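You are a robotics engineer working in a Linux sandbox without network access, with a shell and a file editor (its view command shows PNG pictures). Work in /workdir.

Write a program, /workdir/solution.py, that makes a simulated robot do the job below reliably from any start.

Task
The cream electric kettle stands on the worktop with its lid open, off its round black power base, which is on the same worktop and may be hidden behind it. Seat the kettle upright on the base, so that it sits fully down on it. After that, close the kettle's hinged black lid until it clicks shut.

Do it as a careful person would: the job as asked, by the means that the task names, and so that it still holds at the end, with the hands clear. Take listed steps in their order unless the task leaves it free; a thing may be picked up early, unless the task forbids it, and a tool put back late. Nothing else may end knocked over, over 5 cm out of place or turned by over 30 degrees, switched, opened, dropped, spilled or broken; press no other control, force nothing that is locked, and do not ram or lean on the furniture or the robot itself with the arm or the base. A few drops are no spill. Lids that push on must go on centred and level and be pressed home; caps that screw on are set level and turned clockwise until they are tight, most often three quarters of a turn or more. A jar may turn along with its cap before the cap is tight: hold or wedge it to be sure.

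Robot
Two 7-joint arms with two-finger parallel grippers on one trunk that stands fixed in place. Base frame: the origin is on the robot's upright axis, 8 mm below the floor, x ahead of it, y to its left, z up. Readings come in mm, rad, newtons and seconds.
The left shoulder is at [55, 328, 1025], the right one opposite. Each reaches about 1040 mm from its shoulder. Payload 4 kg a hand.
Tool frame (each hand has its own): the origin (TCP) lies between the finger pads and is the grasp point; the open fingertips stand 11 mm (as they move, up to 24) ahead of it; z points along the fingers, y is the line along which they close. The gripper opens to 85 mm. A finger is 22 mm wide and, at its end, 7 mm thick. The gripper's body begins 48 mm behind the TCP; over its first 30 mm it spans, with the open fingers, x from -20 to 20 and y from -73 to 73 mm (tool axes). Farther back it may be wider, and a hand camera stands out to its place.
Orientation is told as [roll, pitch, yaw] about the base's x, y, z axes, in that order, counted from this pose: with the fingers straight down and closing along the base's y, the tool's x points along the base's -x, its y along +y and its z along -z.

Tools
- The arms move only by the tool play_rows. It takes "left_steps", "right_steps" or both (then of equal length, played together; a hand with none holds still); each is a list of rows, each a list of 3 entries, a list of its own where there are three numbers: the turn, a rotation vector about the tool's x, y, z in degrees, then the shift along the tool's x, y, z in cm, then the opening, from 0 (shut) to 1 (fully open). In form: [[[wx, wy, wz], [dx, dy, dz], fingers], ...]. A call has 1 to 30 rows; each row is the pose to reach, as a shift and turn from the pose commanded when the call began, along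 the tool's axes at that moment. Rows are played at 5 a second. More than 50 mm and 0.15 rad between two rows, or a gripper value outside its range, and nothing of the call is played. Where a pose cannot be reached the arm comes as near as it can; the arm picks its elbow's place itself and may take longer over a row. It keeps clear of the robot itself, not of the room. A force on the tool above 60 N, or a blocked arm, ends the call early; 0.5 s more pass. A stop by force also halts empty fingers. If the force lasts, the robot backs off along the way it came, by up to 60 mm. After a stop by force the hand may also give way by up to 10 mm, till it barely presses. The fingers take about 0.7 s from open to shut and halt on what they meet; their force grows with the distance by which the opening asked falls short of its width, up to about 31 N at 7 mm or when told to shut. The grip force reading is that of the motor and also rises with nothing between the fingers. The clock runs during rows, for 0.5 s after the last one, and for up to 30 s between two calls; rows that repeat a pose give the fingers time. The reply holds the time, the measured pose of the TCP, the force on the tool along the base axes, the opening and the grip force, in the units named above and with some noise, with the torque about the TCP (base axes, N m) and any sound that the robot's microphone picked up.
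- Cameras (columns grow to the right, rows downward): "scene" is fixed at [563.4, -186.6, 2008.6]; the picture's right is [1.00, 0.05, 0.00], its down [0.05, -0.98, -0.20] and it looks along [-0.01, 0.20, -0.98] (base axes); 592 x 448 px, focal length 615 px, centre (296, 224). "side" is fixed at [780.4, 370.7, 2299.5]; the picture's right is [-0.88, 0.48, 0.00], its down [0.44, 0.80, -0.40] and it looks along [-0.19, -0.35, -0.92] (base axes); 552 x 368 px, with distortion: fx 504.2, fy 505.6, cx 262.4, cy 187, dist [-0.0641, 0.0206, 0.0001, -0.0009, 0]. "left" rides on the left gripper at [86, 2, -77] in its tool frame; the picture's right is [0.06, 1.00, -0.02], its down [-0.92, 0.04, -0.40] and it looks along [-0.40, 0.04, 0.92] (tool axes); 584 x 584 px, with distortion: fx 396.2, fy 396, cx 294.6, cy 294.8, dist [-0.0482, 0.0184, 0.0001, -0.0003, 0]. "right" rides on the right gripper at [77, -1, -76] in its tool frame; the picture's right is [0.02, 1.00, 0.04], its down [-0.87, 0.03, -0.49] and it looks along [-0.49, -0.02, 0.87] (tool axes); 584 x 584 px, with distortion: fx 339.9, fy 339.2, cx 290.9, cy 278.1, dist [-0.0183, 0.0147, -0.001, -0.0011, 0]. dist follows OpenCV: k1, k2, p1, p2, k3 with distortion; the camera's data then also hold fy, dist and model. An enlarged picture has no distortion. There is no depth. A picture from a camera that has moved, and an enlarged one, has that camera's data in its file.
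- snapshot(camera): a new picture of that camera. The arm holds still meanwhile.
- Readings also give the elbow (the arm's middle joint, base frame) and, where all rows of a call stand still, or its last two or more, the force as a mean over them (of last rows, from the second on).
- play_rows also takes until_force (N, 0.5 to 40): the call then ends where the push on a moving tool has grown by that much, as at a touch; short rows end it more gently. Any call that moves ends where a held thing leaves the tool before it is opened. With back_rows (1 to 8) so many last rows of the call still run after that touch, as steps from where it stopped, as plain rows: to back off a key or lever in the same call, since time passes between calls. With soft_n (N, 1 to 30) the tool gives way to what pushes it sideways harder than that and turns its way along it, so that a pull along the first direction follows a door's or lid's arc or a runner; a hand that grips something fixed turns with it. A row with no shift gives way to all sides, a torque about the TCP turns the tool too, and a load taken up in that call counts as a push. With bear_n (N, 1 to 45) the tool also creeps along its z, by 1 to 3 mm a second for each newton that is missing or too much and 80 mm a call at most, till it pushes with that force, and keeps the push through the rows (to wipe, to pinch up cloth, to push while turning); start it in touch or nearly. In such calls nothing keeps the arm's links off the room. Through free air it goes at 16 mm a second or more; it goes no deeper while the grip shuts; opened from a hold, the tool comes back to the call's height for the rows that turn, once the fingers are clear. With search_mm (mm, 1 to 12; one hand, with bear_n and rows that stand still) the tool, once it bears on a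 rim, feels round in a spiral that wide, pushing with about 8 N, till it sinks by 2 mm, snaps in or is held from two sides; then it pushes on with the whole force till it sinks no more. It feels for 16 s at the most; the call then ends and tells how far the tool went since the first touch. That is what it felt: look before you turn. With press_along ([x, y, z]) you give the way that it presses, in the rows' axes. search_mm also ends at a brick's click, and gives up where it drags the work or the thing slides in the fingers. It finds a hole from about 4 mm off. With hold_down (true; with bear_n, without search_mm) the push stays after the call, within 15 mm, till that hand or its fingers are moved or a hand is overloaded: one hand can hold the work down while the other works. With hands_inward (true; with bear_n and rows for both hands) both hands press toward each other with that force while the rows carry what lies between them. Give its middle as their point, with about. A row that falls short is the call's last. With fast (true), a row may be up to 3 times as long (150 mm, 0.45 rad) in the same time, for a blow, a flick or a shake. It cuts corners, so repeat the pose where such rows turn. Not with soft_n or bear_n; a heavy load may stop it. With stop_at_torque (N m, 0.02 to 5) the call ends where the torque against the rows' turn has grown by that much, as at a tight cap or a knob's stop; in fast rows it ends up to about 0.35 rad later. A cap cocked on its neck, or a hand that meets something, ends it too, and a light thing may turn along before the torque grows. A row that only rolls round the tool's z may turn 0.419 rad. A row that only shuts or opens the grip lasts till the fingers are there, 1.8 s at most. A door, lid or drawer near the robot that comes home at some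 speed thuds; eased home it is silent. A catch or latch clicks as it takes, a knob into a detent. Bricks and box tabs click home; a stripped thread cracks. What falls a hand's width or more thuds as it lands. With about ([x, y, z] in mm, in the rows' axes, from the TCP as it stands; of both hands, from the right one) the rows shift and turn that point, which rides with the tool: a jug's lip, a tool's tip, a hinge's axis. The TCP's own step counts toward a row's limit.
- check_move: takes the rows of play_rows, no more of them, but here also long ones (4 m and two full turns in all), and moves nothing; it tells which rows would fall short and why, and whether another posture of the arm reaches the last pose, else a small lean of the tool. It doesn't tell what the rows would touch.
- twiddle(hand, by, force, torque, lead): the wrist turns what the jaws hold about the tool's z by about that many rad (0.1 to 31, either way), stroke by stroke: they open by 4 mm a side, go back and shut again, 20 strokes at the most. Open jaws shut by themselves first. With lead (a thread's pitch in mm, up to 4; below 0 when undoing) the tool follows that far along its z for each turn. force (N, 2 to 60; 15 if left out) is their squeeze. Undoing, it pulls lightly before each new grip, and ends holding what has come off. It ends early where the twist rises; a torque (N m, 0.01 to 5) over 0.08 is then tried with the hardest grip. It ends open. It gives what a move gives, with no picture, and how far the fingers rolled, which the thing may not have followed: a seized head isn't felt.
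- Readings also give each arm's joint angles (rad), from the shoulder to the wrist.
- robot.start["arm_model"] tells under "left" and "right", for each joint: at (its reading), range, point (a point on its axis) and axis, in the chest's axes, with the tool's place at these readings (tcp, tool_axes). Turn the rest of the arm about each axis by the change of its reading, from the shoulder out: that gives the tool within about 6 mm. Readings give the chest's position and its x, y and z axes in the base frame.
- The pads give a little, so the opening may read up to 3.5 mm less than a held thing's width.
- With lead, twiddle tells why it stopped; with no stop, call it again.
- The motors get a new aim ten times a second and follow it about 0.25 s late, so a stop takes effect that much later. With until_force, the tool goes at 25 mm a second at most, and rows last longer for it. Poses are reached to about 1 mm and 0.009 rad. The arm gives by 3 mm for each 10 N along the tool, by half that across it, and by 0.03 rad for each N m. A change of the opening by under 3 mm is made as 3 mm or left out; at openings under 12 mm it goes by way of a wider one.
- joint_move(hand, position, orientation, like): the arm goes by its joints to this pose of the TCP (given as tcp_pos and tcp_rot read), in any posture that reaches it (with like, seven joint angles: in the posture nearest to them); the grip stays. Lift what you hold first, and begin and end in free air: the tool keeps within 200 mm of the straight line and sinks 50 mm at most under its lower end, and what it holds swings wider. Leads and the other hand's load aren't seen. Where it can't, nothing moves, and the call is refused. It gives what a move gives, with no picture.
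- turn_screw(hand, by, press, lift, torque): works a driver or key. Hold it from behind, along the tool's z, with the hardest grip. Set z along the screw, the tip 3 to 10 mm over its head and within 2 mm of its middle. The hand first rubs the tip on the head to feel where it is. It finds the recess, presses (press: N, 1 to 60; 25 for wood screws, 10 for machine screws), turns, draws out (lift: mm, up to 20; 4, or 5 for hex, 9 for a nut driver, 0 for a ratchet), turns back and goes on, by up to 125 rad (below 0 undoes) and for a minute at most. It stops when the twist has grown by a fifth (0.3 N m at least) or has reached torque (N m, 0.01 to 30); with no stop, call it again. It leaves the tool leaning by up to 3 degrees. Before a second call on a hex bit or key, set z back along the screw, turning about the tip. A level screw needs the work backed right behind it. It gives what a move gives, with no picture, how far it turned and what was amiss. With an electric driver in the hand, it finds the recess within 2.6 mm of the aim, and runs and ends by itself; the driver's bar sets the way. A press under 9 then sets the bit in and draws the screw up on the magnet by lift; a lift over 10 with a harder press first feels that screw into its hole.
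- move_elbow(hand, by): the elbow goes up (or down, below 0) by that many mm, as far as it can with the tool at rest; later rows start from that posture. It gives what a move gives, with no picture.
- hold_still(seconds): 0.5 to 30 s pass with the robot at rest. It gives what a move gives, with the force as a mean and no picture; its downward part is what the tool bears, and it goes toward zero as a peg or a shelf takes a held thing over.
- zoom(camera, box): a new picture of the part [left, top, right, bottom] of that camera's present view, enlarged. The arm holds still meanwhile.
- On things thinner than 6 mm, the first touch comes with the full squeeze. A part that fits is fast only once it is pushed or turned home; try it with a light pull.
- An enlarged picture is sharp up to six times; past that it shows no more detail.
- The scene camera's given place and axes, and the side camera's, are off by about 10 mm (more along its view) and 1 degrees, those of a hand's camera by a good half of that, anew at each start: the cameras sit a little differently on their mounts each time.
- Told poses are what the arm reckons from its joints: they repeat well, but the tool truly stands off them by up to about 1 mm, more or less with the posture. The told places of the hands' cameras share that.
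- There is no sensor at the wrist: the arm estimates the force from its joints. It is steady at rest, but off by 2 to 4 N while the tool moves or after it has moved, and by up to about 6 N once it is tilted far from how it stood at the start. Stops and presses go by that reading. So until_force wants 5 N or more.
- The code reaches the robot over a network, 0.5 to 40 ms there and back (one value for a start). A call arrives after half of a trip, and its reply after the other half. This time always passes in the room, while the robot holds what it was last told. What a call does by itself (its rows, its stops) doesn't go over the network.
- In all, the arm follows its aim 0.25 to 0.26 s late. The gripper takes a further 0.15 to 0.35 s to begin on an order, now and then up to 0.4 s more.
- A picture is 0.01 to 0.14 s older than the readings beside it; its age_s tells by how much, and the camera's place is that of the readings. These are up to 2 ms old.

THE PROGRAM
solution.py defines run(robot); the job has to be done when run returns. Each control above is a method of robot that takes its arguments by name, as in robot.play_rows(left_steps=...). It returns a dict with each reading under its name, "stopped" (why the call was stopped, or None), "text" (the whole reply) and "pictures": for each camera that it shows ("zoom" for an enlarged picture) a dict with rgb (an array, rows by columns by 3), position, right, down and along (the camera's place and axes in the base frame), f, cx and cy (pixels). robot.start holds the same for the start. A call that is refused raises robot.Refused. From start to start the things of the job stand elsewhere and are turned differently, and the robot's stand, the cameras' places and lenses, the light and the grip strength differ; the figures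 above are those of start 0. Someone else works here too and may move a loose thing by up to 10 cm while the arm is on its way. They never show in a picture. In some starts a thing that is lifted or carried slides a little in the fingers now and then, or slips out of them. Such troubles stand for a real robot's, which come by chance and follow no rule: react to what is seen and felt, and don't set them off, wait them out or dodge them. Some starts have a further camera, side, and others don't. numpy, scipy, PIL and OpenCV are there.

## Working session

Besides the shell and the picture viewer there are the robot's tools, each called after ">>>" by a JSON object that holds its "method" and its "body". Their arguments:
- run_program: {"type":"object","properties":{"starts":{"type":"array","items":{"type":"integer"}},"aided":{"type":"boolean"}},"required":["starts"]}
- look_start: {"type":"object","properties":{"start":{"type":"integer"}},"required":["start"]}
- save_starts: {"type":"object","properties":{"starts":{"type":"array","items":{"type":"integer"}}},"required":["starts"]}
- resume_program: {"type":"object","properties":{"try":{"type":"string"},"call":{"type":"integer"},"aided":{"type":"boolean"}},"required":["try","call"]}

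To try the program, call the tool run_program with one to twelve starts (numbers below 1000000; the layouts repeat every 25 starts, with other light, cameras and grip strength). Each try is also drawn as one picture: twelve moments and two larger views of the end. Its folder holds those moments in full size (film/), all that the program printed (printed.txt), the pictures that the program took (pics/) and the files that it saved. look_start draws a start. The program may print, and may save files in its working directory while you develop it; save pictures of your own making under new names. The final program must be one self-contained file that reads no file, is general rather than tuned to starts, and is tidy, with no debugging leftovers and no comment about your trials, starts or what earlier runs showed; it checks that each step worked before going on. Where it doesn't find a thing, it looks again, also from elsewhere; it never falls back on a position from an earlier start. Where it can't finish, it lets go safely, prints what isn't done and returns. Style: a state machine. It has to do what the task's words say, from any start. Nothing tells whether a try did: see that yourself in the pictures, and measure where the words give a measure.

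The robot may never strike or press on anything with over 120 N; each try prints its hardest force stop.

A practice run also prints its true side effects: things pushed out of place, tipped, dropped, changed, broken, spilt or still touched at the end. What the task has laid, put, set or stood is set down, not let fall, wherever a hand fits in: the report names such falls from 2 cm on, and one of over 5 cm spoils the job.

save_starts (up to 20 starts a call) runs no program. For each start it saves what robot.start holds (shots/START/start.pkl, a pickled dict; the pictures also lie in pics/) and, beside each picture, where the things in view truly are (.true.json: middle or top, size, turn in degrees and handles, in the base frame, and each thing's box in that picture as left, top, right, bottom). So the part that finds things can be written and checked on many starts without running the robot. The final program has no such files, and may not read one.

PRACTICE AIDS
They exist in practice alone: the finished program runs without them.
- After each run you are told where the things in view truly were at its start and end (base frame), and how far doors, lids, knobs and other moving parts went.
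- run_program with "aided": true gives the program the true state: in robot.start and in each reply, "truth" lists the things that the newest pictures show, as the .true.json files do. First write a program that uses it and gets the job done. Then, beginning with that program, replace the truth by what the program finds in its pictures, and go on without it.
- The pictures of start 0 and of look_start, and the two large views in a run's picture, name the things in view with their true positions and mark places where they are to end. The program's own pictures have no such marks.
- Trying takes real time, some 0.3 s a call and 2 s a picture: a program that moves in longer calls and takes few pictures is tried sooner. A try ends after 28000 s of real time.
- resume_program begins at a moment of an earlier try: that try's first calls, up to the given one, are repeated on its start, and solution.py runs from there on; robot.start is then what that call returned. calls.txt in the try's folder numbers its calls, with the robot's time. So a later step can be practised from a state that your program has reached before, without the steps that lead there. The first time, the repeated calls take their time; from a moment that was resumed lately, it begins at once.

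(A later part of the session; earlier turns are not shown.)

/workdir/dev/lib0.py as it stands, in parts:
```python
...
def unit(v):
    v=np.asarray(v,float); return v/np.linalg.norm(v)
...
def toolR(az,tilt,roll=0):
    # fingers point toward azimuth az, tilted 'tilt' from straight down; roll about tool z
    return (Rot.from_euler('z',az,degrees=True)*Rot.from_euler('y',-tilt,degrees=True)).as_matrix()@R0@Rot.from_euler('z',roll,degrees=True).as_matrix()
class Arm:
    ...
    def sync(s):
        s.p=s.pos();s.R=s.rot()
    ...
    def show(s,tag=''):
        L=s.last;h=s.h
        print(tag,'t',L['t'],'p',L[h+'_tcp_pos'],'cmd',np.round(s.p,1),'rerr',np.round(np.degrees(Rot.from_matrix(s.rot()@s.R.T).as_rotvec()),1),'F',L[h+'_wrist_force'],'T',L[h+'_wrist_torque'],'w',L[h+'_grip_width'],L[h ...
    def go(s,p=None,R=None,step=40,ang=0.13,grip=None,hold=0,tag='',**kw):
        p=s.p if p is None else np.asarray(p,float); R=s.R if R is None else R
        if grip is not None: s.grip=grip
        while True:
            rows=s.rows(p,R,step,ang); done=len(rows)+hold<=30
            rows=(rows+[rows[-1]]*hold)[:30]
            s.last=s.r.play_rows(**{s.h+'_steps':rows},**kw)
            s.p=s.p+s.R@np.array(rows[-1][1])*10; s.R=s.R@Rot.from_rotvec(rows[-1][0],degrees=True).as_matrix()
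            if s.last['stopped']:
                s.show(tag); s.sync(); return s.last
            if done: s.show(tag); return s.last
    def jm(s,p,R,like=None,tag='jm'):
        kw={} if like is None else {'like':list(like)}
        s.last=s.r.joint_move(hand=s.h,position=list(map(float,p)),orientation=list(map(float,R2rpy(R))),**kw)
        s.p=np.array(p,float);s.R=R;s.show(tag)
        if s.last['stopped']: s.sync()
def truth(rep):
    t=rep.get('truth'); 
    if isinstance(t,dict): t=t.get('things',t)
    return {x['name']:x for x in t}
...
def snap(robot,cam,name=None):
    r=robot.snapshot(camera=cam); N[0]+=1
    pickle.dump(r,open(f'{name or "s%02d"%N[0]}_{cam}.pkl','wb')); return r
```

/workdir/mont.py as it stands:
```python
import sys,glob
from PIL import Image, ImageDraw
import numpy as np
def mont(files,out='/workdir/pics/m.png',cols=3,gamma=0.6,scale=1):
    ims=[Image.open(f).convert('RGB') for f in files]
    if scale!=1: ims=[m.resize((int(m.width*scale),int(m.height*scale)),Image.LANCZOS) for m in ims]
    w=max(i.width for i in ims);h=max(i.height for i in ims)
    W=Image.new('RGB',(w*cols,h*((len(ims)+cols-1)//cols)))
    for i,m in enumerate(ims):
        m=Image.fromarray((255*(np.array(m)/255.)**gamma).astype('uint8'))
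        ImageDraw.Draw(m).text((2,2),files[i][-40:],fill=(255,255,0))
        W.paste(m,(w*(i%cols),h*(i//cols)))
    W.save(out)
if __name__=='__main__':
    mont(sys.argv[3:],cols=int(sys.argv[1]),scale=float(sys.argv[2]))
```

View /workdir/pics/m.png

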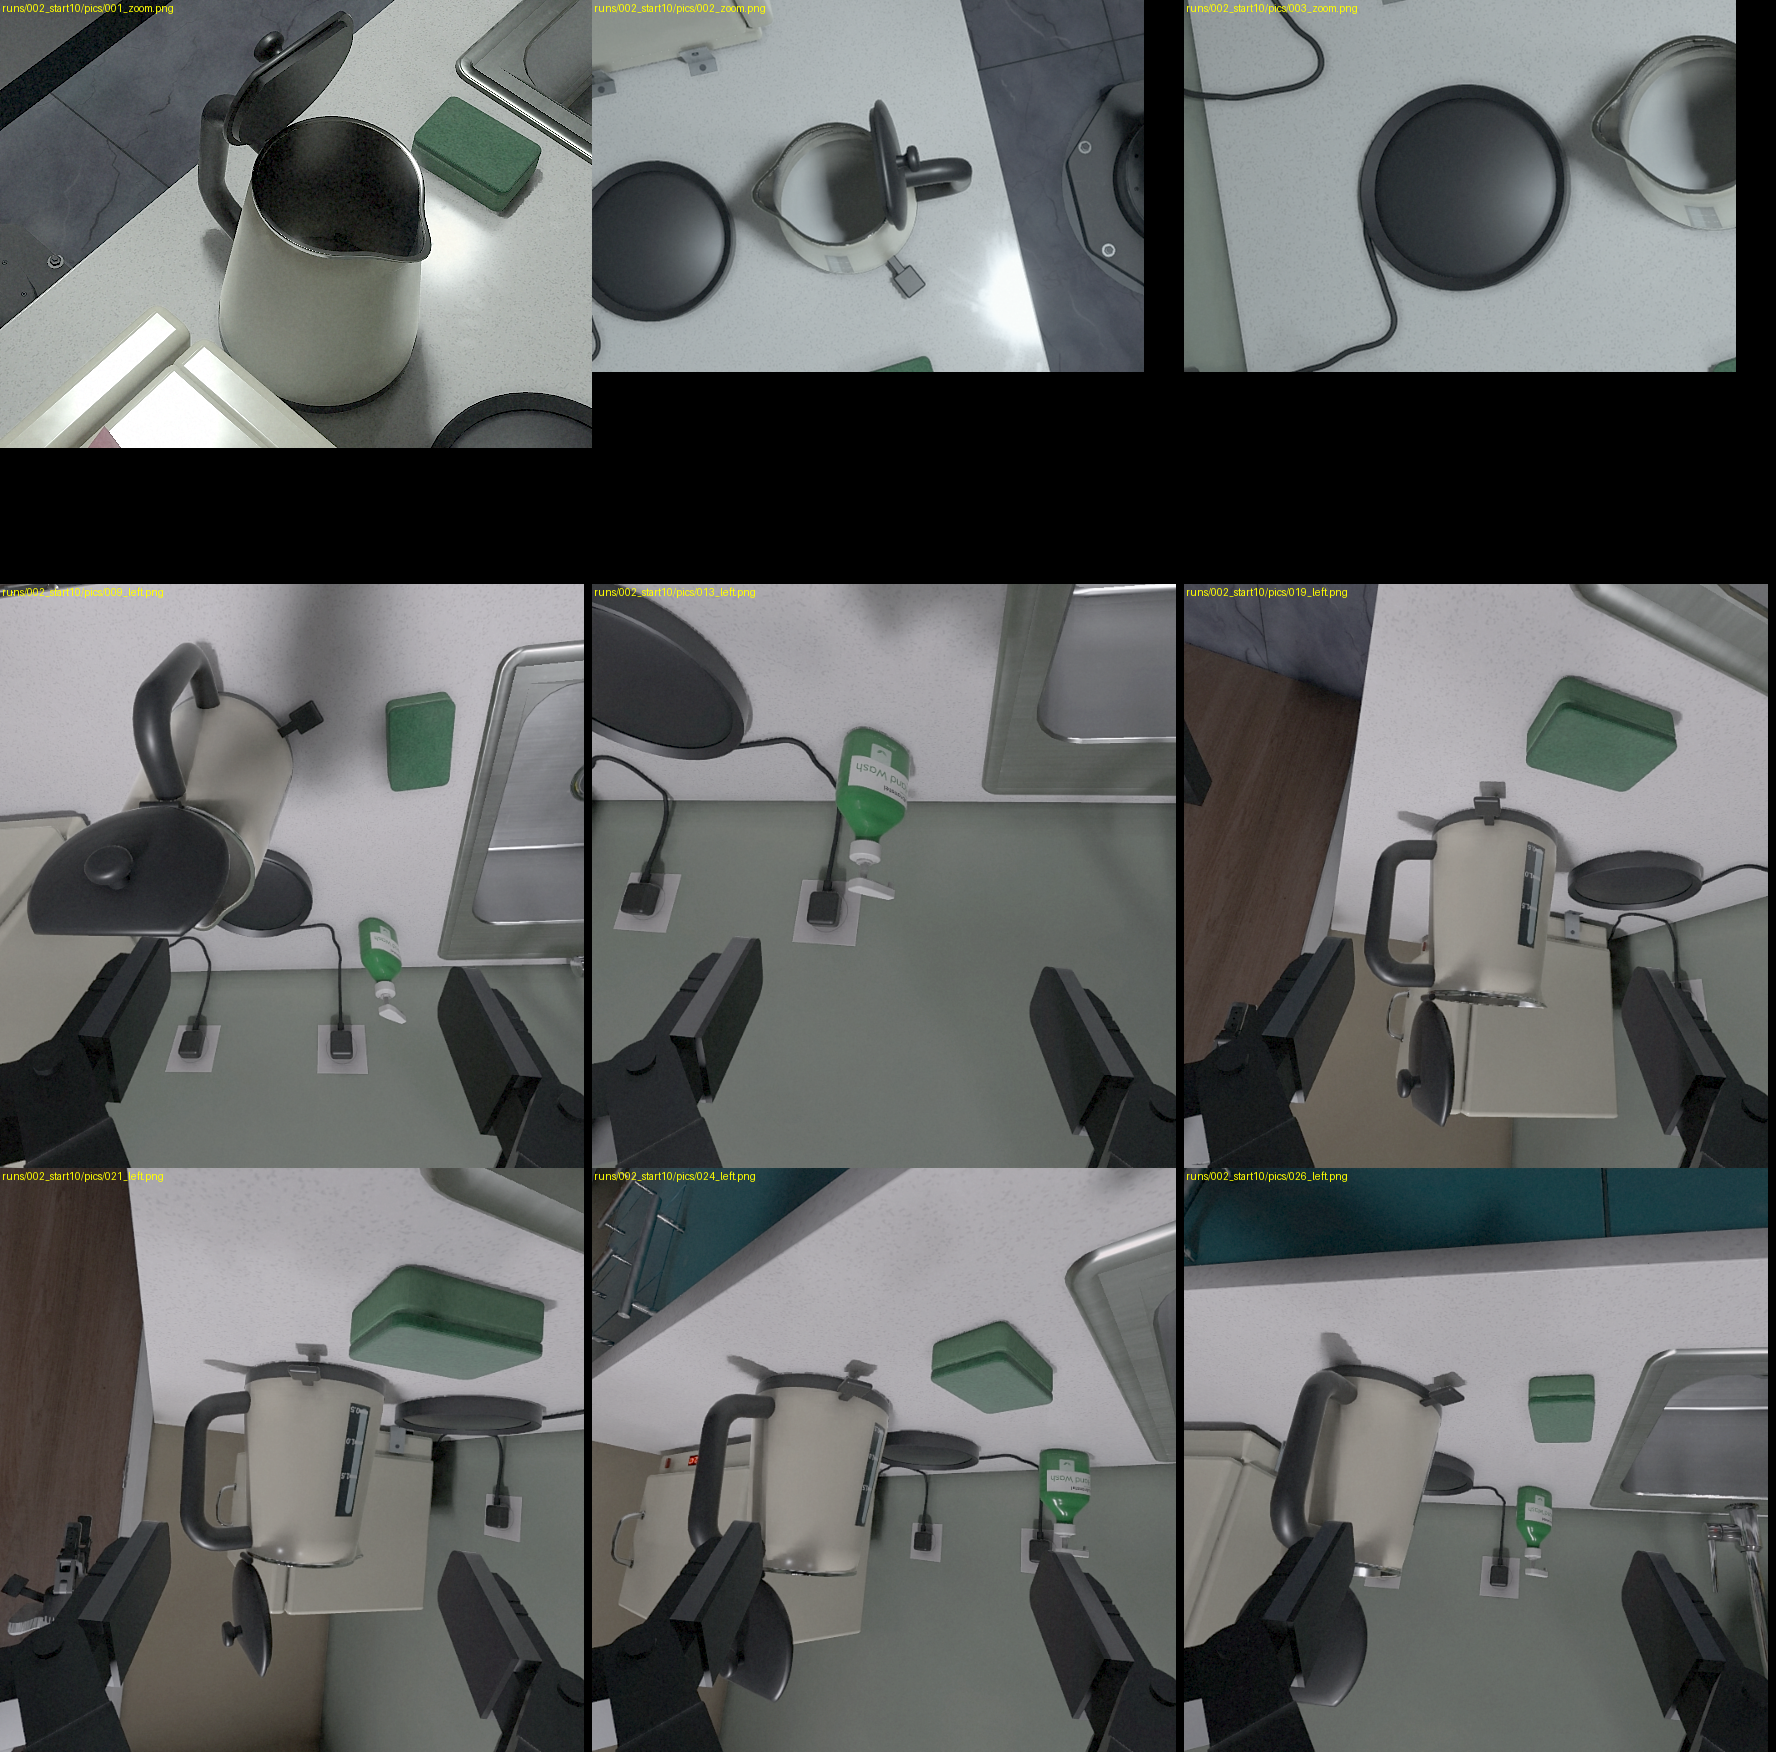

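```bash
cd /workdir && cat > dev/cam.py <<'E'
import numpy as np, cv2, json, pickle
from PIL import Image
def load(png):
    d=json.load(open(png[:-4]+'.json')); d['rgb']=np.array(Image.open(png).convert('RGB'))
    for k in ('position','right','down','along','dist'):
        if k in d: d[k]=np.array(d[k],float)
    return d
def proj(P,X):
    d=np.asarray(X,float)-P['position']; z=d@P['along']; x=d@P['right']/z; y=d@P['down']/z
    if 'dist' in P:
        k1,k2,p1,p2,k3=P['dist']; r=x*x+y*y; s=1+k1*r+k2*r*r+k3*r**3
        x,y=x*s+2*p1*x*y+p2*(r+2*x*x), y*s+p1*(r+2*y*y)+2*p2*x*y
    return np.stack([P['cx']+P['f']*x,P['cy']+P.get('fy',P['f'])*y],-1)
def rect(P,o,ex,ey,xr,yr,s=3,gamma=.6):
    xs=np.arange(xr[0],xr[1],1/s); ys=np.arange(yr[1],yr[0],-1/s)
    X=o+xs[None,:,None]*ex+ys[:,None,None]*ey
    uv=(proj(P,X)-0.5).astype('float32')
    im=cv2.remap(P['rgb'],uv[...,0],uv[...,1],cv2.INTER_CUBIC)
    im=(255*(im/255.)**gamma).astype('uint8'); g=im.copy()
    for x in range(xr[0],xr[1],20):
        c=int((x-xr[0])*s); cv2.line(g,(c,0),(c,im.shape[0]),(255,255,0),1); cv2.putText(im,str(x),(c+1,10),0,.35,(255,0,0))
    for y in range(yr[0],yr[1],20):
        c=int((yr[1]-y)*s); cv2.line(g,(0,c),(im.shape[1],c),(255,255,0),1); cv2.putText(im,str(y),(1,c-1),0,.35,(255,0,0))
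    return (im*.8+g*.2).astype('uint8')
E
python3 -c "
import sys; sys.path.insert(0,'dev')
from cam import *
a=np.radians(175.5);ex=np.array([np.cos(a),np.sin(a),0]);ez=np.array([0,0,1.]);ey=np.cross(ez,ex)
o=np.array([618,-2,906.])-31.5*ex
D='runs/002_start10/pics/'
A=np.hstack([rect(load(D+f),o,ex,ez,(-100,160),(-20,340)) for f in ('021_left.png','019_left.png')])
B=np.hstack([rect(load(D+f),np.array([871,-14,z]),np.array([1,0,0]),np.array([0,1,0]),(-120,140),(-120,120)) for f,z in (('003_zoom.png',930),('011_left.png',930))])
Image.fromarray(np.vstack([A,B])).save('pics/m.png')
"
```

```text
(no output)
```

View /workdir/pics/m.png

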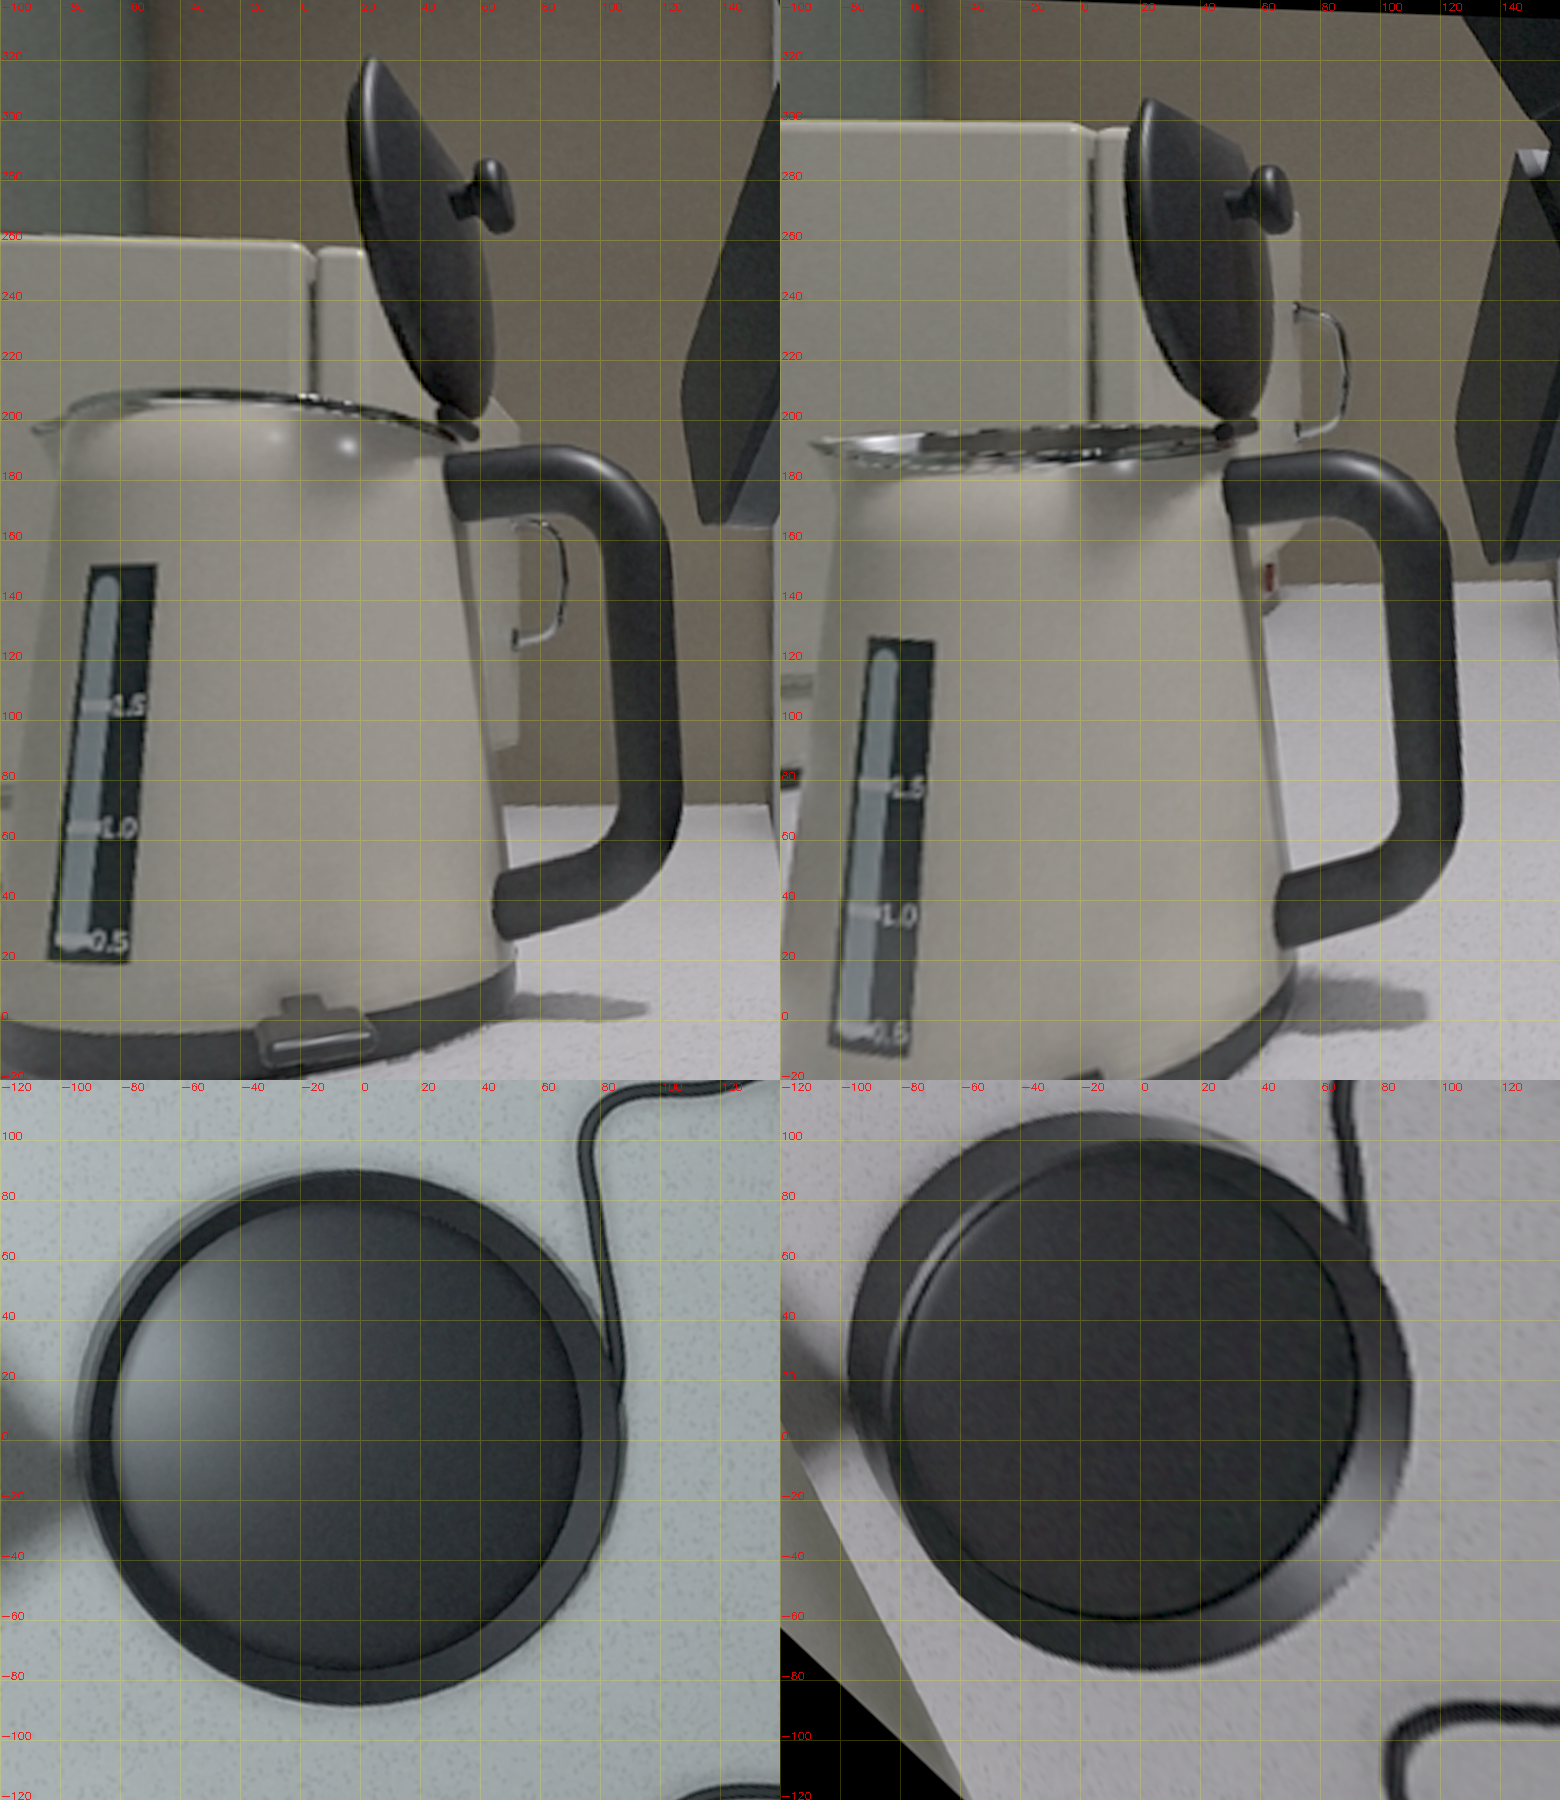

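```bash
cd /workdir && cat > dev/kin.py <<'E'
from scipy.optimize import least_squares
class Kin:
    def __init__(s,start,h):
        m=start['arm_model'][h]; C=np.array(start['chest axes'],float).T; c=np.array(start['chest position'],float)
        s.at=np.array(m['at']);s.rng=np.array(m['range']);s.pt=np.array(m['point'])@C.T+c
        s.ax=np.array([unit(C@a) for a in m['axis']]);s.tcp=C@m['tcp']+c;s.R=C@np.array(m['tool_axes']).T
    def fk(s,q):
        R=np.eye(3);t=np.zeros(3);P=[];A=[]
        Rs=Rot.from_rotvec(s.ax*(q-s.at)[:,None]).as_matrix()
        for i in range(7):
            P.append(R@s.pt[i]+t);A.append(R@s.ax[i])
            t=t+R@(s.pt[i]-Rs[i]@s.pt[i]);R=R@Rs[i]
        return R@s.tcp+t,R@s.R,np.array(P),np.array(A)
    def ik(s,p,R,q0=None):
        mid=s.rng.mean(1);half=np.diff(s.rng)[:,0]/2
        def res(q):
            a,B,P,_=s.fk(q)
            return np.r_[(a-p),300*Rot.from_matrix(B@R.T).as_rotvec(),3*(q-mid)/half]
        r=least_squares(res,mid+0.1 if q0 is None else q0,bounds=(s.rng[:,0],s.rng[:,1]))
        return r.x,np.linalg.norm(r.fun[:6])
E
cat dev/lib0.py dev/kin.py > /tmp/t.py; cat >> /tmp/t.py <<'E'
np.set_printoptions(precision=2,suppress=True,linewidth=200)
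for i in range(14):
    d=pickle.load(open(f'shots/{i}/start.pkl','rb')); print(i,d['left_joint angles'],d['right_joint angles'],d['arm_model']['right']['axis'][0],d['arm_model']['left']['axis'][0], d['right_tcp_rot'])
d=pickle.load(open('shots/10/start.pkl','rb'))
K=Kin(d,'left')
print(K.fk(np.array([-1.587, -1.03, -0.482, 2.105, -1.147, 1.737, -1.997]))[0],[383.9, 186.9, 1125.2])
for p,az,ti in [([500,200,1330],-30,45),([560,0,1090],0,90),([560,0,1090],0,75),([520,-40,1090],30,80),([520,60,1090],-30,80),([590,30,1090],-85,80),([770,-60,1040],-80,80),([890,-80,1110],-24,85),([890,-80,1110],-24,70),([990,-110,1130],-24,80),([600,60,1040],0,80)]:
    q,e=K.ik(np.array(p),toolR(az,ti,180)); print(p,az,ti,q,round(e,1),K.fk(q)[2][3],K.fk(q)[2][5])
K=Kin(d,'right')
for p,az,ti in [([520,-250,1250],40,60),([560,0,1090],0,90),([990,-110,1130],5,70)]:
    q,e=K.ik(np.array(p),toolR(az,ti,180)); print(p,az,ti,q,round(e,1),K.fk(q)[2][3],K.fk(q)[2][5])
E
python3 /tmp/t.py
```

```text
0 [-1.892, -0.34, -1.372, 1.569, -0.333, 1.635, -2.634] [1.963, -0.649, 1.114, 1.62, 0.592, 1.801, 2.344] [0.0, 0.0, 1.0] [0.0, 0.0, -1.0] [0.0, 0.0, -0.003]
1 [-1.895, -0.346, -1.367, 1.567, -0.339, 1.641, -2.627] [-1.909, -0.375, -1.339, 1.569, -0.367, 1.656, -2.587] [0.0, 0.0, 1.0] [0.0, 0.0, -1.0] [0.0, -0.002, 0.0]
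2 [-1.895, -0.346, -1.367, 1.567, -0.339, 1.642, -2.625] [-1.909, -0.375, -1.34, 1.567, -0.367, 1.656, -2.587] [0.0, 0.0, 1.0] [0.0, 0.0, -1.0] [-0.002, -0.002, 0.002]
3 [-1.895, -0.346, -1.367, 1.567, -0.339, 1.642, -2.627] [-1.909, -0.375, -1.339, 1.567, -0.367, 1.656, -2.587] [0.0, 0.0, 1.0] [0.0, 0.0, -1.0] [0.0, -0.002, 0.0]
4 [1.885, -0.559, 1.175, 1.62, 0.52, 1.733, 2.461] [1.963, -0.651, 1.112, 1.62, 0.592, 1.801, 2.344] [0.0, 0.0, 1.0] [0.0, 0.0, -1.0] [0.002, 0.0, -0.002]
5 [1.768, -0.422, 1.258, 1.621, 0.401, 1.651, 2.639] [1.963, -0.649, 1.112, 1.62, 0.592, 1.801, 2.346] [0.0, 0.0, 1.0] [0.0, 0.0, -1.0] [0.0, -0.002, -0.002]
6 [-1.909, -0.375, -1.339, 1.567, -0.367, 1.655, -2.587] [0.682, 0.438, 1.161, 1.258, -0.4, 1.689, -2.747] [0.0, 0.0, 1.0] [0.0, 0.0, -1.0] [-0.002, 0.002, 0.003]
7 [1.768, -0.422, 1.258, 1.62, 0.401, 1.651, 2.637] [1.965, -0.651, 1.112, 1.62, 0.592, 1.801, 2.346] [0.0, 0.0, 1.0] [0.0, 0.0, -1.0] [0.0, 0.0, 0.0]
8 [-1.888, -0.333, -1.379, 1.569, -0.328, 1.634, -2.642] [1.963, -0.649, 1.112, 1.62, 0.592, 1.801, 2.344] [0.0, 0.0, 1.0] [0.0, 0.0, -1.0] [0.0, 0.0, 0.0]
9 [1.897, -0.572, 1.168, 1.62, 0.531, 1.742, 2.445] [0.684, 0.435, 1.162, 1.258, -0.401, 1.689, -2.751] [0.0, 0.0, 1.0] [0.0, 0.0, -1.0] [0.0, -0.002, 0.0]
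10 [-1.885, -0.318, -1.395, 1.567, -0.314, 1.628, -2.66] [-1.909, -0.375, -1.339, 1.567, -0.367, 1.655, -2.587] [0.0, 0.0, 1.0] [0.0, 0.0, -1.0] [0.0, -0.002, 0.0]
11 [1.738, -0.389, 1.274, 1.621, 0.372, 1.635, 2.683] [-1.88, -0.302, -1.41, 1.569, -0.3, 1.623, -2.679] [0.0, 0.0, 1.0] [0.0, 0.0, -1.0] [0.002, 0.004, 0.0]
12 [-1.916, -0.384, -1.333, 1.566, -0.372, 1.662, -2.576] [-1.909, -0.377, -1.339, 1.569, -0.368, 1.655, -2.587] [0.0, 0.0, 1.0] [0.0, 0.0, -1.0] [0.0, -0.002, 0.0]
13 [-1.918, -0.386, -1.332, 1.567, -0.374, 1.665, -2.578] [-1.909, -0.375, -1.339, 1.569, -0.367, 1.655, -2.588] [0.0, 0.0, 1.0] [0.0, 0.0, -1.0] [0.0, -0.002, 0.0]
[ 383.78  186.64 1125.09] [383.9, 186.9, 1125.2]
[500, 200, 1330] -30 45 [ 0.17 -0.11  0.08  1.34 -0.32  1.19  0.44] 0.0 [  16.16  343.21 1443.23] [ 310.45  309.53 1548.77]
[560, 0, 1090] 0 90 [ 1.24  0.61  0.27  2.08 -1.12 -1.21  0.34] 0.0 [ 144.13  101.48 1367.94] [ 250.51    0.09 1089.94]
[560, 0, 1090] 0 75 [ 1.01  0.44 -0.01  1.98  1.82  1.02 -2.41] 0.0 [ 159.28  181.58 1405.82] [ 261.1    -0.18 1170.29]
[520, -40, 1090] 30 80 [ 1.77  1.07  1.21  1.41  0.5   1.03 -1.74] 0.0 [  -5.84  -36.45 1221.05] [ 256.09 -192.42 1143.92]
[520, 60, 1090] -30 80 [ 0.3   0.27 -0.28  2.48 -0.07 -0.99  0.1 ] 0.0 [ 166.23  303.19 1431.12] [ 256.12  212.5  1143.76]
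[590, 30, 1090] -85 80 [-0.65  1.23 -1.46  1.58 -0.18  0.59  1.5 ] 0.0 [ 367.39  578.15 1169.94] [ 563.38  333.65 1143.6 ]
[770, -60, 1040] -80 80 [-0.18  1.3  -1.08  0.86 -0.45  0.82  1.64] 0.0 [ 456.26  409.31 1141.79] [ 716.94  240.17 1093.6 ]
[890, -80, 1110] -24 85 [ 0.5   0.93  0.05  1.11 -0.13 -0.38  0.08] 0.0 [ 357.93  173.78 1277.35] [ 608.38   45.52 1136.94]
[890, -80, 1110] -24 70 [ 0.52  0.9   0.11  0.9  -0.01  0.12 -0.08] 0.0 [ 348.62  171.93 1286.84] [ 624.34   38.42 1215.83]
[990, -110, 1130] -24 80 [ 0.47  1.33  0.79  0.03 -0.73  0.38 -0.06] 5.9 [ 429.54  152.47 1118.85] [ 706.45   16.76 1180.39]
[600, 60, 1040] 0 80 [ 1.02  0.57  0.22  2.15 -0.95 -1.03  0.28] 0.0 [ 185.22  138.2  1377.75] [ 295.21   60.1  1093.7 ]
[520, -250, 1250] 40 60 [ 0.2  -0.13  0.48  1.81 -0.96  0.99  1.36] 0.0 [  12.01 -345.56 1442.69] [ 314.58 -422.32 1404.59]
[560, 0, 1090] 0 90 [ 1.24  0.61  0.27  2.08 -1.12 -1.21  0.34] 0.0 [ 144.08 -101.31 1367.98] [ 250.51   -0.12 1089.91]
[990, -110, 1130] 5 70 [ 0.38  1.01  0.32  0.62  0.04  0.33 -0.33] 0.1 [ 393.24 -202.59 1247.77] [ 700.24 -135.52 1235.83]
```

```bash
cd /workdir && python3 - <<'E'
s=open('dev/lib0.py').read()
s=s.replace("""            if s.last['stopped']:
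                s.show(tag); s.sync(); return s.last""","""            short=[(k,v) for k,v in s.last.items() if 'reach' in k]
            if short: print(short)
            if s.last['stopped'] or short:
                s.show(tag); s.sync(); return s.last""")
s=s.replace("{k:v for k,v in L.items() if 'sound' in k}","{k:v for k,v in L.items() if not k.startswith(('left_','right_','chest')) and k not in ('t','text','stopped','truth','pictures','arm_model')}")
s+='''
def kframe(T):
    k=T['kettle'];a=np.radians(k['yaw']);ex=np.array([np.cos(a),np.sin(a),0]);o=np.array([k['centre'][0],k['centre'][1],k['foot_top_z'][0]])-31.5*ex
    return o,ex,k['yaw']
Z=np.array([0,0,1.])
def tr(robot,cam='right'):
    T=truth(snap(robot,cam))
    print('   TRUE',{k:v for k,v in T.get('kettle',{}).items() if k in('centre','yaw','tilt','foot_top_z')},T.get('kettle lid',{}).get('now'),T.get('kettle base',{}).get('top'))
    return T
'''
open('dev/lib0.py','w').write(s)
E
cat > dev/e2.py <<'E'
def run(robot):
    T=truth(robot.start); o,ex,yaw=kframe(T); b=np.array(T['kettle base']['top'])
    L=Arm(robot,'left');R=Arm(robot,'right');KL=Kin(robot.start,'left');KR=Kin(robot.start,'right')
    for A,K,p,Rm in ((L,KL,[450,280,1280],toolR(-30,45,180)),(R,KR,[480,-290,1250],toolR(40,60,180))):
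        q,e=K.ik(np.array(p),Rm); print(q,e)
        A.jm(p,Rm,q)
    tr(robot,'left');tr(robot)
    G=toolR(yaw+180,85,180); g=o+92*ex+176*Z
    L.go(g+70*ex+50*Z,G); tr(robot,'left')
    L.go(g+70*ex,G,grip=0.7); T=tr(robot,'left');o,ex,yaw=kframe(T); g=o+92*ex+176*Z
    L.go(g,G,step=10,until_force=8); tr(robot,'left')
    L.go(grip=0,hold=3);tr(robot)
    L.go(g+45*Z,step=5,hold=3);tr(robot);tr(robot,'left')
    L.last=robot.hold_still(seconds=10);L.show();tr(robot)
    G2=toolR(-20,85,180);ex2=-np.array([np.cos(np.radians(20)),-np.sin(np.radians(20)),0])
    g2=b+92*ex2+176*Z
    L.go(g2+28*Z,G2,step=15,hold=3);tr(robot);tr(robot,'left')
    L.go(g2-5*Z,G2,step=3,until_force=10);tr(robot)
    L.go(hold=3)
    L.go(grip=0.7,hold=3);tr(robot)
    L.go(g2+80*ex2);tr(robot);tr(robot,'left')
E
cat dev/lib0.py dev/kin.py dev/e2.py > solution.py
```

```text
(no output)
```

>>> {"method": "run_program", "body": {"starts": [10], "aided": true}}

```text
start 10: the program ran to its end; ended at 59 s after 28 calls; force stops 0; side effects: kettle base was pushed out of place; picture: runs/003_start10/film.png
truly, at the start (base frame, mm): kettle middle [618.0, -2.0, 1004.0], turned 176.0 degrees; kettle base top [871.0, -14.0, 923.0], turned -1.0 degrees; kettle lid middle [596.0, 0.0, 1162.0], turned to 82.0 degrees (shut 0.0, open 82.0); towel warmer door middle [694.0, -421.0, 1105.0], turned to 0.0 degrees (shut 0.0, open 110.0); sponge middle [645.0, 214.0, 922.0]; kettle switch middle [602.0, 96.0, 928.0], turned to 0.0 degrees (shut 0.0, open 14.0)
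truly, at the end (base frame, mm): kettle middle [772.0, 21.0, 1004.0], turned 153.0 degrees; kettle base top [974.0, -34.0, 923.0], turned 6.0 degrees; kettle lid middle [752.0, 30.0, 1162.0], turned to 81.9 degrees (shut 0.0, open 82.0); kettle switch middle [794.0, 118.0, 928.0], turned to 0.0 degrees (shut 0.0, open 14.0); sponge middle [645.0, 214.0, 922.0]; towel warmer door middle [694.0, -421.0, 1105.0], turned to 0.0 degrees (shut 0.0, open 110.0); soap dispenser pump middle [982.0, 182.0, 1054.0], slid to -0.0 (shut 0.0, open 12.0); soap dispenser middle [975.0, 176.0, 970.0], turned -138.0 degrees; kettle base middle [974.0, -34.0, 918.0], turned -84.0 degrees; kettle base plug middle [1089.0, 106.0, 1056.0], turned -91.0 degrees; kettle base cord middle [1054.0, 75.0, 931.0]; dish cloth middle [851.0, -423.0, 1247.0], its own corners [[719.0, -286.0, 1247.0], [713.0, -546.0, 1248.0], [975.0, -555.0, 1247.0], [981.0, -295.0, 1249.0]], 100% lying open; towel warmer plug middle [1087.0, -144.0, 1056.0], turned -91.0 degrees; towel warmer cord middle [1031.0, -168.0, 935.0]
truly, parts that move: kettle lid turns from 0 (shut) to 82 (open) degrees: 82 at the start, 81.4 to 82 on the way, 81.9 at the end; towel warmer door turns from 0 (shut) to 110 (open) degrees: 0 at the start, 0 to 0 on the way, 0 at the end; kettle switch turns from 0 (shut) to 14 (open) degrees: 0 at the start, 0 to 0 on the way, 0 at the end; soap dispenser pump slides from 0 (shut) to 12 (open) mm: -0 at the start, -0 to -0 on the way, -0 at the end
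0, 1041.0], 'yaw': 176.0, 'tilt': 19, 'foot_top_z': [912.0, 1169.0]} 81.5 None
 t 51.9 p [784.6, 17.0, 1127.2] cmd [ 784.5   17.5 1127. ] rerr [ 0.1 -0.4 -0.1] F [3.2, 1.4, -11.4] T [-0.34, -0.23, -0.53] w 24.0 37.4 stop None q [-2.234, -1.784, -0.77, 1.656, -2.803, 1.201, 0.641] el [307.1, 2.0, 931.8] {"left joints allow a turn about the tool's z of": [3.142, -5.76]}
   TRUE {'centre': [812.0, 6.0, 1040.0], 'yaw': 160.0, 'tilt': 21, 'foot_top_z': [909.0, 1172.0]} 81.4 None
   TRUE {'centre': [812.0, 6.0, 1040.0], 'yaw': 160.0, 'tilt': 21, 'foot_top_z': [909.0, 1172.0]} 81.4 None
 t 53.6 p [782.9, 17.0, 1120.6] cmd [ 784.5   17.5 1094. ] rerr [-0.4 -1.2 -0.2] F [3.4, 2.8, -5.4] T [-0.3, -0.14, -0.48] w 24.0 38.6 stop stopped in row 6 (left hand): the force on the tool changed by as much as was asked; the commanded pose now lies on the row's line, as far along as the tool got q [-2.227, -1.808, -0.782, 1.674, -2.831, 1.18, 0.649] el [303.1, 2.0, 922.0] {"left joints allow a turn about the tool's z of": [3.142, -5.76], 'stopped in row 6 (left hand)': "the force on the tool changed by as much as was asked; the commanded pose now lies on the row's line, as far along as the tool got"}
   TRUE {'centre': [811.0, 6.0, 1034.0], 'yaw': 159.0, 'tilt': 20, 'foot_top_z': [904.0, 1165.0]} 81.4 None
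 t 55.0 p [784.4, 17.2, 1121.4] cmd [ 782.9   17.  1120.6] rerr [-0.1  0.4 -0.1] F [2.4, 3.1, -5.2] T [-0.6, -0.34, -0.61] w 24.0 37.5 stop None q [-2.229, -1.799, -0.784, 1.667, -2.824, 1.185, 0.646] el [303.9, 2.0, 925.1] {"left joints allow a turn about the tool's z of": [3.142, -5.76]}
 t 57.4 p [783.1, 17.8, 1122.4] cmd [ 782.9   17.  1120.6] rerr [-0.3  0.1  0.1] F [1.4, 3.4, -2.7] T [-0.56, -0.39, -0.76] w 59.5 0.1 stop None q [-2.227, -1.803, -0.784, 1.674, -2.829, 1.182, 0.648] el [304.0, 2.1, 923.8] {"left joints allow a turn about the tool's z of": [3.142, -5.76]}
   TRUE {'centre': [811.0, 6.0, 1033.0], 'yaw': 159.0, 'tilt': 19, 'foot_top_z': [904.0, 1163.0]} 81.5 None
 t 59.2 p [710.6, 45.7, 1100.2] cmd [ 709.4   44.8 1099. ] rerr [0.4 1.2 0.1] F [4.3, 1.2, -1.4] T [-0.44, -0.28, -0.46] w 59.5 0.0 stop None q [-2.152, -1.859, -0.791, 1.953, -2.815, 1.379, 0.7] el [274.1, -9.9, 900.9] {"left joints allow a turn about the tool's z of": [3.142, -5.76]}
   TRUE {'centre': [772.0, 21.0, 1004.0], 'yaw': 153.0, 'tilt': 0, 'foot_top_z': [906.0, 1102.0]} 81.9 None
   TRUE {'centre': [772.0, 21.0, 1004.0], 'yaw': 153.0, 'tilt': 0, 'foot_top_z': [906.0, 1102.0]} 81.9 None
```

```bash
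cd /workdir && cat runs/003_start10/printed.txt | sed 's/{"left joints allow[^]]*\]//' | cut -c1-400 | head -32; ls runs/003_start10/pics/*.png; python3 mont.py 4 0.8 $(ls runs/003_start10/pics/*.png | grep -v 000_)
```

```text
[ 0.39806049 -0.28927994  0.43542993  1.61164894 -0.31320684  1.13181145
  0.62320996] 0.012617273222184517
jm t 10.2 p [449.7, 280.5, 1280.1] cmd [ 450.  280. 1280.] rerr [-0.3  0.2  0.3] F [2.2, 1.3, -1.9] T [-0.22, -0.03, -0.2] w 85.2 0.0 stop None q [0.384, -0.288, 0.431, 1.611, -0.323, 1.136, 0.625] el [-46.0, 378.9, 1428.8] {}
[ 1.14215499 -0.58942639  0.95413541  1.85376283 -0.13094882  0.74425106
  0.711653  ] 0.015057312059604049
jm t 20.5 p [479.9, -290.1, 1249.8] cmd [ 480. -290. 1250.] rerr [ 0.1  0.1 -0.1] F [0.0, 2.7, -2.4] T [-0.2, -0.37, -0.26] w 85.2 0.1 stop None q [1.14, -0.59, 0.951, 1.855, -0.131, 0.744, 0.707] el [-29.0, -542.2, 1376.9] {}
   TRUE {'centre': [618.0, -2.0, 1004.0], 'yaw': 176.0, 'tilt': 0, 'foot_top_z': [906.0, 1102.0]} 82.0 [871.0, -14.0, 923.0]
   TRUE {'centre': [618.0, -2.0, 1004.0], 'yaw': 176.0, 'tilt': 0, 'foot_top_z': [906.0, 1102.0]} 82.0 [871.0, -14.0, 923.0]
 t 26.7 p [487.5, 6.9, 1131.6] cmd [ 487.8    7.1 1132. ] rerr [-0.1 -0.1  0.1] F [4.5, 0.9, -2.4] T [-0.47, -0.31, -0.34] w 85.2 0.1 stop None q [-1.494, -1.852, -0.588, 2.171, -1.885, 1.171, 0.386] el [23.0, -72.0, 905.0] }
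   TRUE {'centre': [618.0, -2.0, 1004.0], 'yaw': 176.0, 'tilt': 0, 'foot_top_z': [906.0, 1102.0]} 82.0 None
 t 27.7 p [487.8, 7.4, 1082.2] cmd [ 487.8    7.1 1082. ] rerr [-0.1 -0.2  0. ] F [3.2, 0.1, -1.4] T [-0.23, -0.32, -0.15] w 59.3 0.0 stop None q [-1.515, -2.014, -0.585, 2.224, -1.941, 1.203, 0.293] el [33.1, -48.0, 840.9] }
   TRUE {'centre': [618.0, -2.0, 1004.0], 'yaw': 176.0, 'tilt': 0, 'foot_top_z': [906.0, 1102.0]} 82.0 None
 t 31.0 p [558.0, 2.4, 1082.2] cmd [ 557.6    2.2 1082. ] rerr [-0.1 -0.   0. ] F [3.9, 0.5, -1.7] T [-0.44, -0.28, -0.3] w 59.3 0.1 stop None q [-1.665, -1.993, -0.642, 2.107, -2.091, 1.155, 0.293] el [90.0, -51.0, 849.0] }
   TRUE {'centre': [618.0, -2.0, 1004.0], 'yaw': 176.0, 'tilt': 0, 'foot_top_z': [906.0, 1102.0]} 82.0 None
 t 33.2 p [557.8, 2.3, 1082.2] cmd [ 557.6    2.2 1082. ] rerr [-0.1 -0.   0.1] F [4.2, 1.2, -1.4] T [-0.19, -0.12, -0.4] w 24.0 37.9 stop None q [-1.665, -1.993, -0.642, 2.107, -2.089, 1.154, 0.293] el [88.9, -51.0, 848.9] }
   TRUE {'centre': [618.0, -2.0, 1004.0], 'yaw': 176.0, 'tilt': 0, 'foot_top_z': [906.0, 1102.0]} 81.9 None
 t 36.2 p [557.7, 2.5, 1126.9] cmd [ 557.6    2.2 1127. ] rerr [ 0.  -0.1  0.1] F [3.8, -0.3, -10.6] T [-0.18, -0.02, -0.34] w 24.0 37.9 stop None q [-1.681, -1.88, -0.6, 2.068, -2.047, 1.187, 0.351] el [98.0, -68.0, 893.9] }
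   TRUE {'centre': [590.0, 0.0, 1041.0], 'yaw': 176.0, 'tilt': 19, 'foot_top_z': [913.0, 1168.0]} 81.5 None
   TRUE {'centre': [590.0, 0.0, 1041.0], 'yaw': 176.0, 'tilt': 19, 'foot_top_z': [913.0, 1168.0]} 81.5 None
 t 46.8 p [557.7, 2.5, 1126.9] cmd [ 557.6    2.2 1127. ] rerr [ 0.  -0.1  0.1] F [3.8, -0.2, -10.5] T [-0.2, 0.0, -0.36] w 24.0 38.0 stop None q [-1.681, -1.88, -0.6, 2.068, -2.047, 1.187, 0.351] el [98.0, -68.0, 893.9] {}
   TRUE {'centre': [590.0, 0.0, 1041.0], 'yaw': 176.0, 'tilt': 19, 'foot_top_z': [912.0, 1169.0]} 81.5 None
 t 51.9 p [784.6, 17.0, 1127.2] cmd [ 784.5   17.5 1127. ] rerr [ 0.1 -0.4 -0.1] F [3.2, 1.4, -11.4] T [-0.34, -0.23, -0.53] w 24.0 37.4 stop None q [-2.234, -1.784, -0.77, 1.656, -2.803, 1.201, 0.641] el [307.1, 2.0, 931.8] }
   TRUE {'centre': [812.0, 6.0, 1040.0], 'yaw': 160.0, 'tilt': 21, 'foot_top_z': [909.0, 1172.0]} 81.4 None
   TRUE {'centre': [812.0, 6.0, 1040.0], 'yaw': 160.0, 'tilt': 21, 'foot_top_z': [909.0, 1172.0]} 81.4 None
 t 53.6 p [782.9, 17.0, 1120.6] cmd [ 784.5   17.5 1094. ] rerr [-0.4 -1.2 -0.2] F [3.4, 2.8, -5.4] T [-0.3, -0.14, -0.48] w 24.0 38.6 stop stopped in row 6 (left hand): the force on the tool changed by as much as was asked; the commanded pose now lies on the row's line, as far along as the tool got q [-2.227, -1.808, -0.782, 1.674, -2.831, 1.18, 0.649] el [303.1, 2.0, 922.0] , 'stopped in row 6 (
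   TRUE {'centre': [811.0, 6.0, 1034.0], 'yaw': 159.0, 'tilt': 20, 'foot_top_z': [904.0, 1165.0]} 81.4 None
 t 55.0 p [784.4, 17.2, 1121.4] cmd [ 782.9   17.  1120.6] rerr [-0.1  0.4 -0.1] F [2.4, 3.1, -5.2] T [-0.6, -0.34, -0.61] w 24.0 37.5 stop None q [-2.229, -1.799, -0.784, 1.667, -2.824, 1.185, 0.646] el [303.9, 2.0, 925.1] }
 t 57.4 p [783.1, 17.8, 1122.4] cmd [ 782.9   17.  1120.6] rerr [-0.3  0.1  0.1] F [1.4, 3.4, -2.7] T [-0.56, -0.39, -0.76] w 59.5 0.1 stop None q [-2.227, -1.803, -0.784, 1.674, -2.829, 1.182, 0.648] el [304.0, 2.1, 923.8] }
   TRUE {'centre': [811.0, 6.0, 1033.0], 'yaw': 159.0, 'tilt': 19, 'foot_top_z': [904.0, 1163.0]} 81.5 None
 t 59.2 p [710.6, 45.7, 1100.2] cmd [ 709.4   44.8 1099. ] rerr [0.4 1.2 0.1] F [4.3, 1.2, -1.4] T [-0.44, -0.28, -0.46] w 59.5 0.0 stop None q [-2.152, -1.859, -0.791, 1.953, -2.815, 1.379, 0.7] el [274.1, -9.9, 900.9] }
   TRUE {'centre': [772.0, 21.0, 1004.0], 'yaw': 153.0, 'tilt': 0, 'foot_top_z': [906.0, 1102.0]} 81.9 None
   TRUE {'centre': [772.0, 21.0, 1004.0], 'yaw': 153.0, 'tilt': 0, 'foot_top_z': [906.0, 1102.0]} 81.9 None
runs/003_start10/pics/000_left.png
runs/003_start10/pics/000_right.png
runs/003_start10/pics/000_scene.png
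runs/003_start10/pics/000_side.png
runs/003_start10/pics/005_left.png
runs/003_start10/pics/006_right.png
runs/003_start10/pics/009_left.png
runs/003_start10/pics/011_left.png
runs/003_start10/pics/013_left.png
runs/003_start10/pics/016_right.png
runs/003_start10/pics/018_right.png
runs/003_start10/pics/019_left.png
runs/003_start10/pics/022_right.png
runs/003_start10/pics/025_right.png
runs/003_start10/pics/026_left.png
runs/003_start10/pics/028_right.png
runs/003_start10/pics/032_right.png
runs/003_start10/pics/034_right.png
runs/003_start10/pics/035_left.png
```

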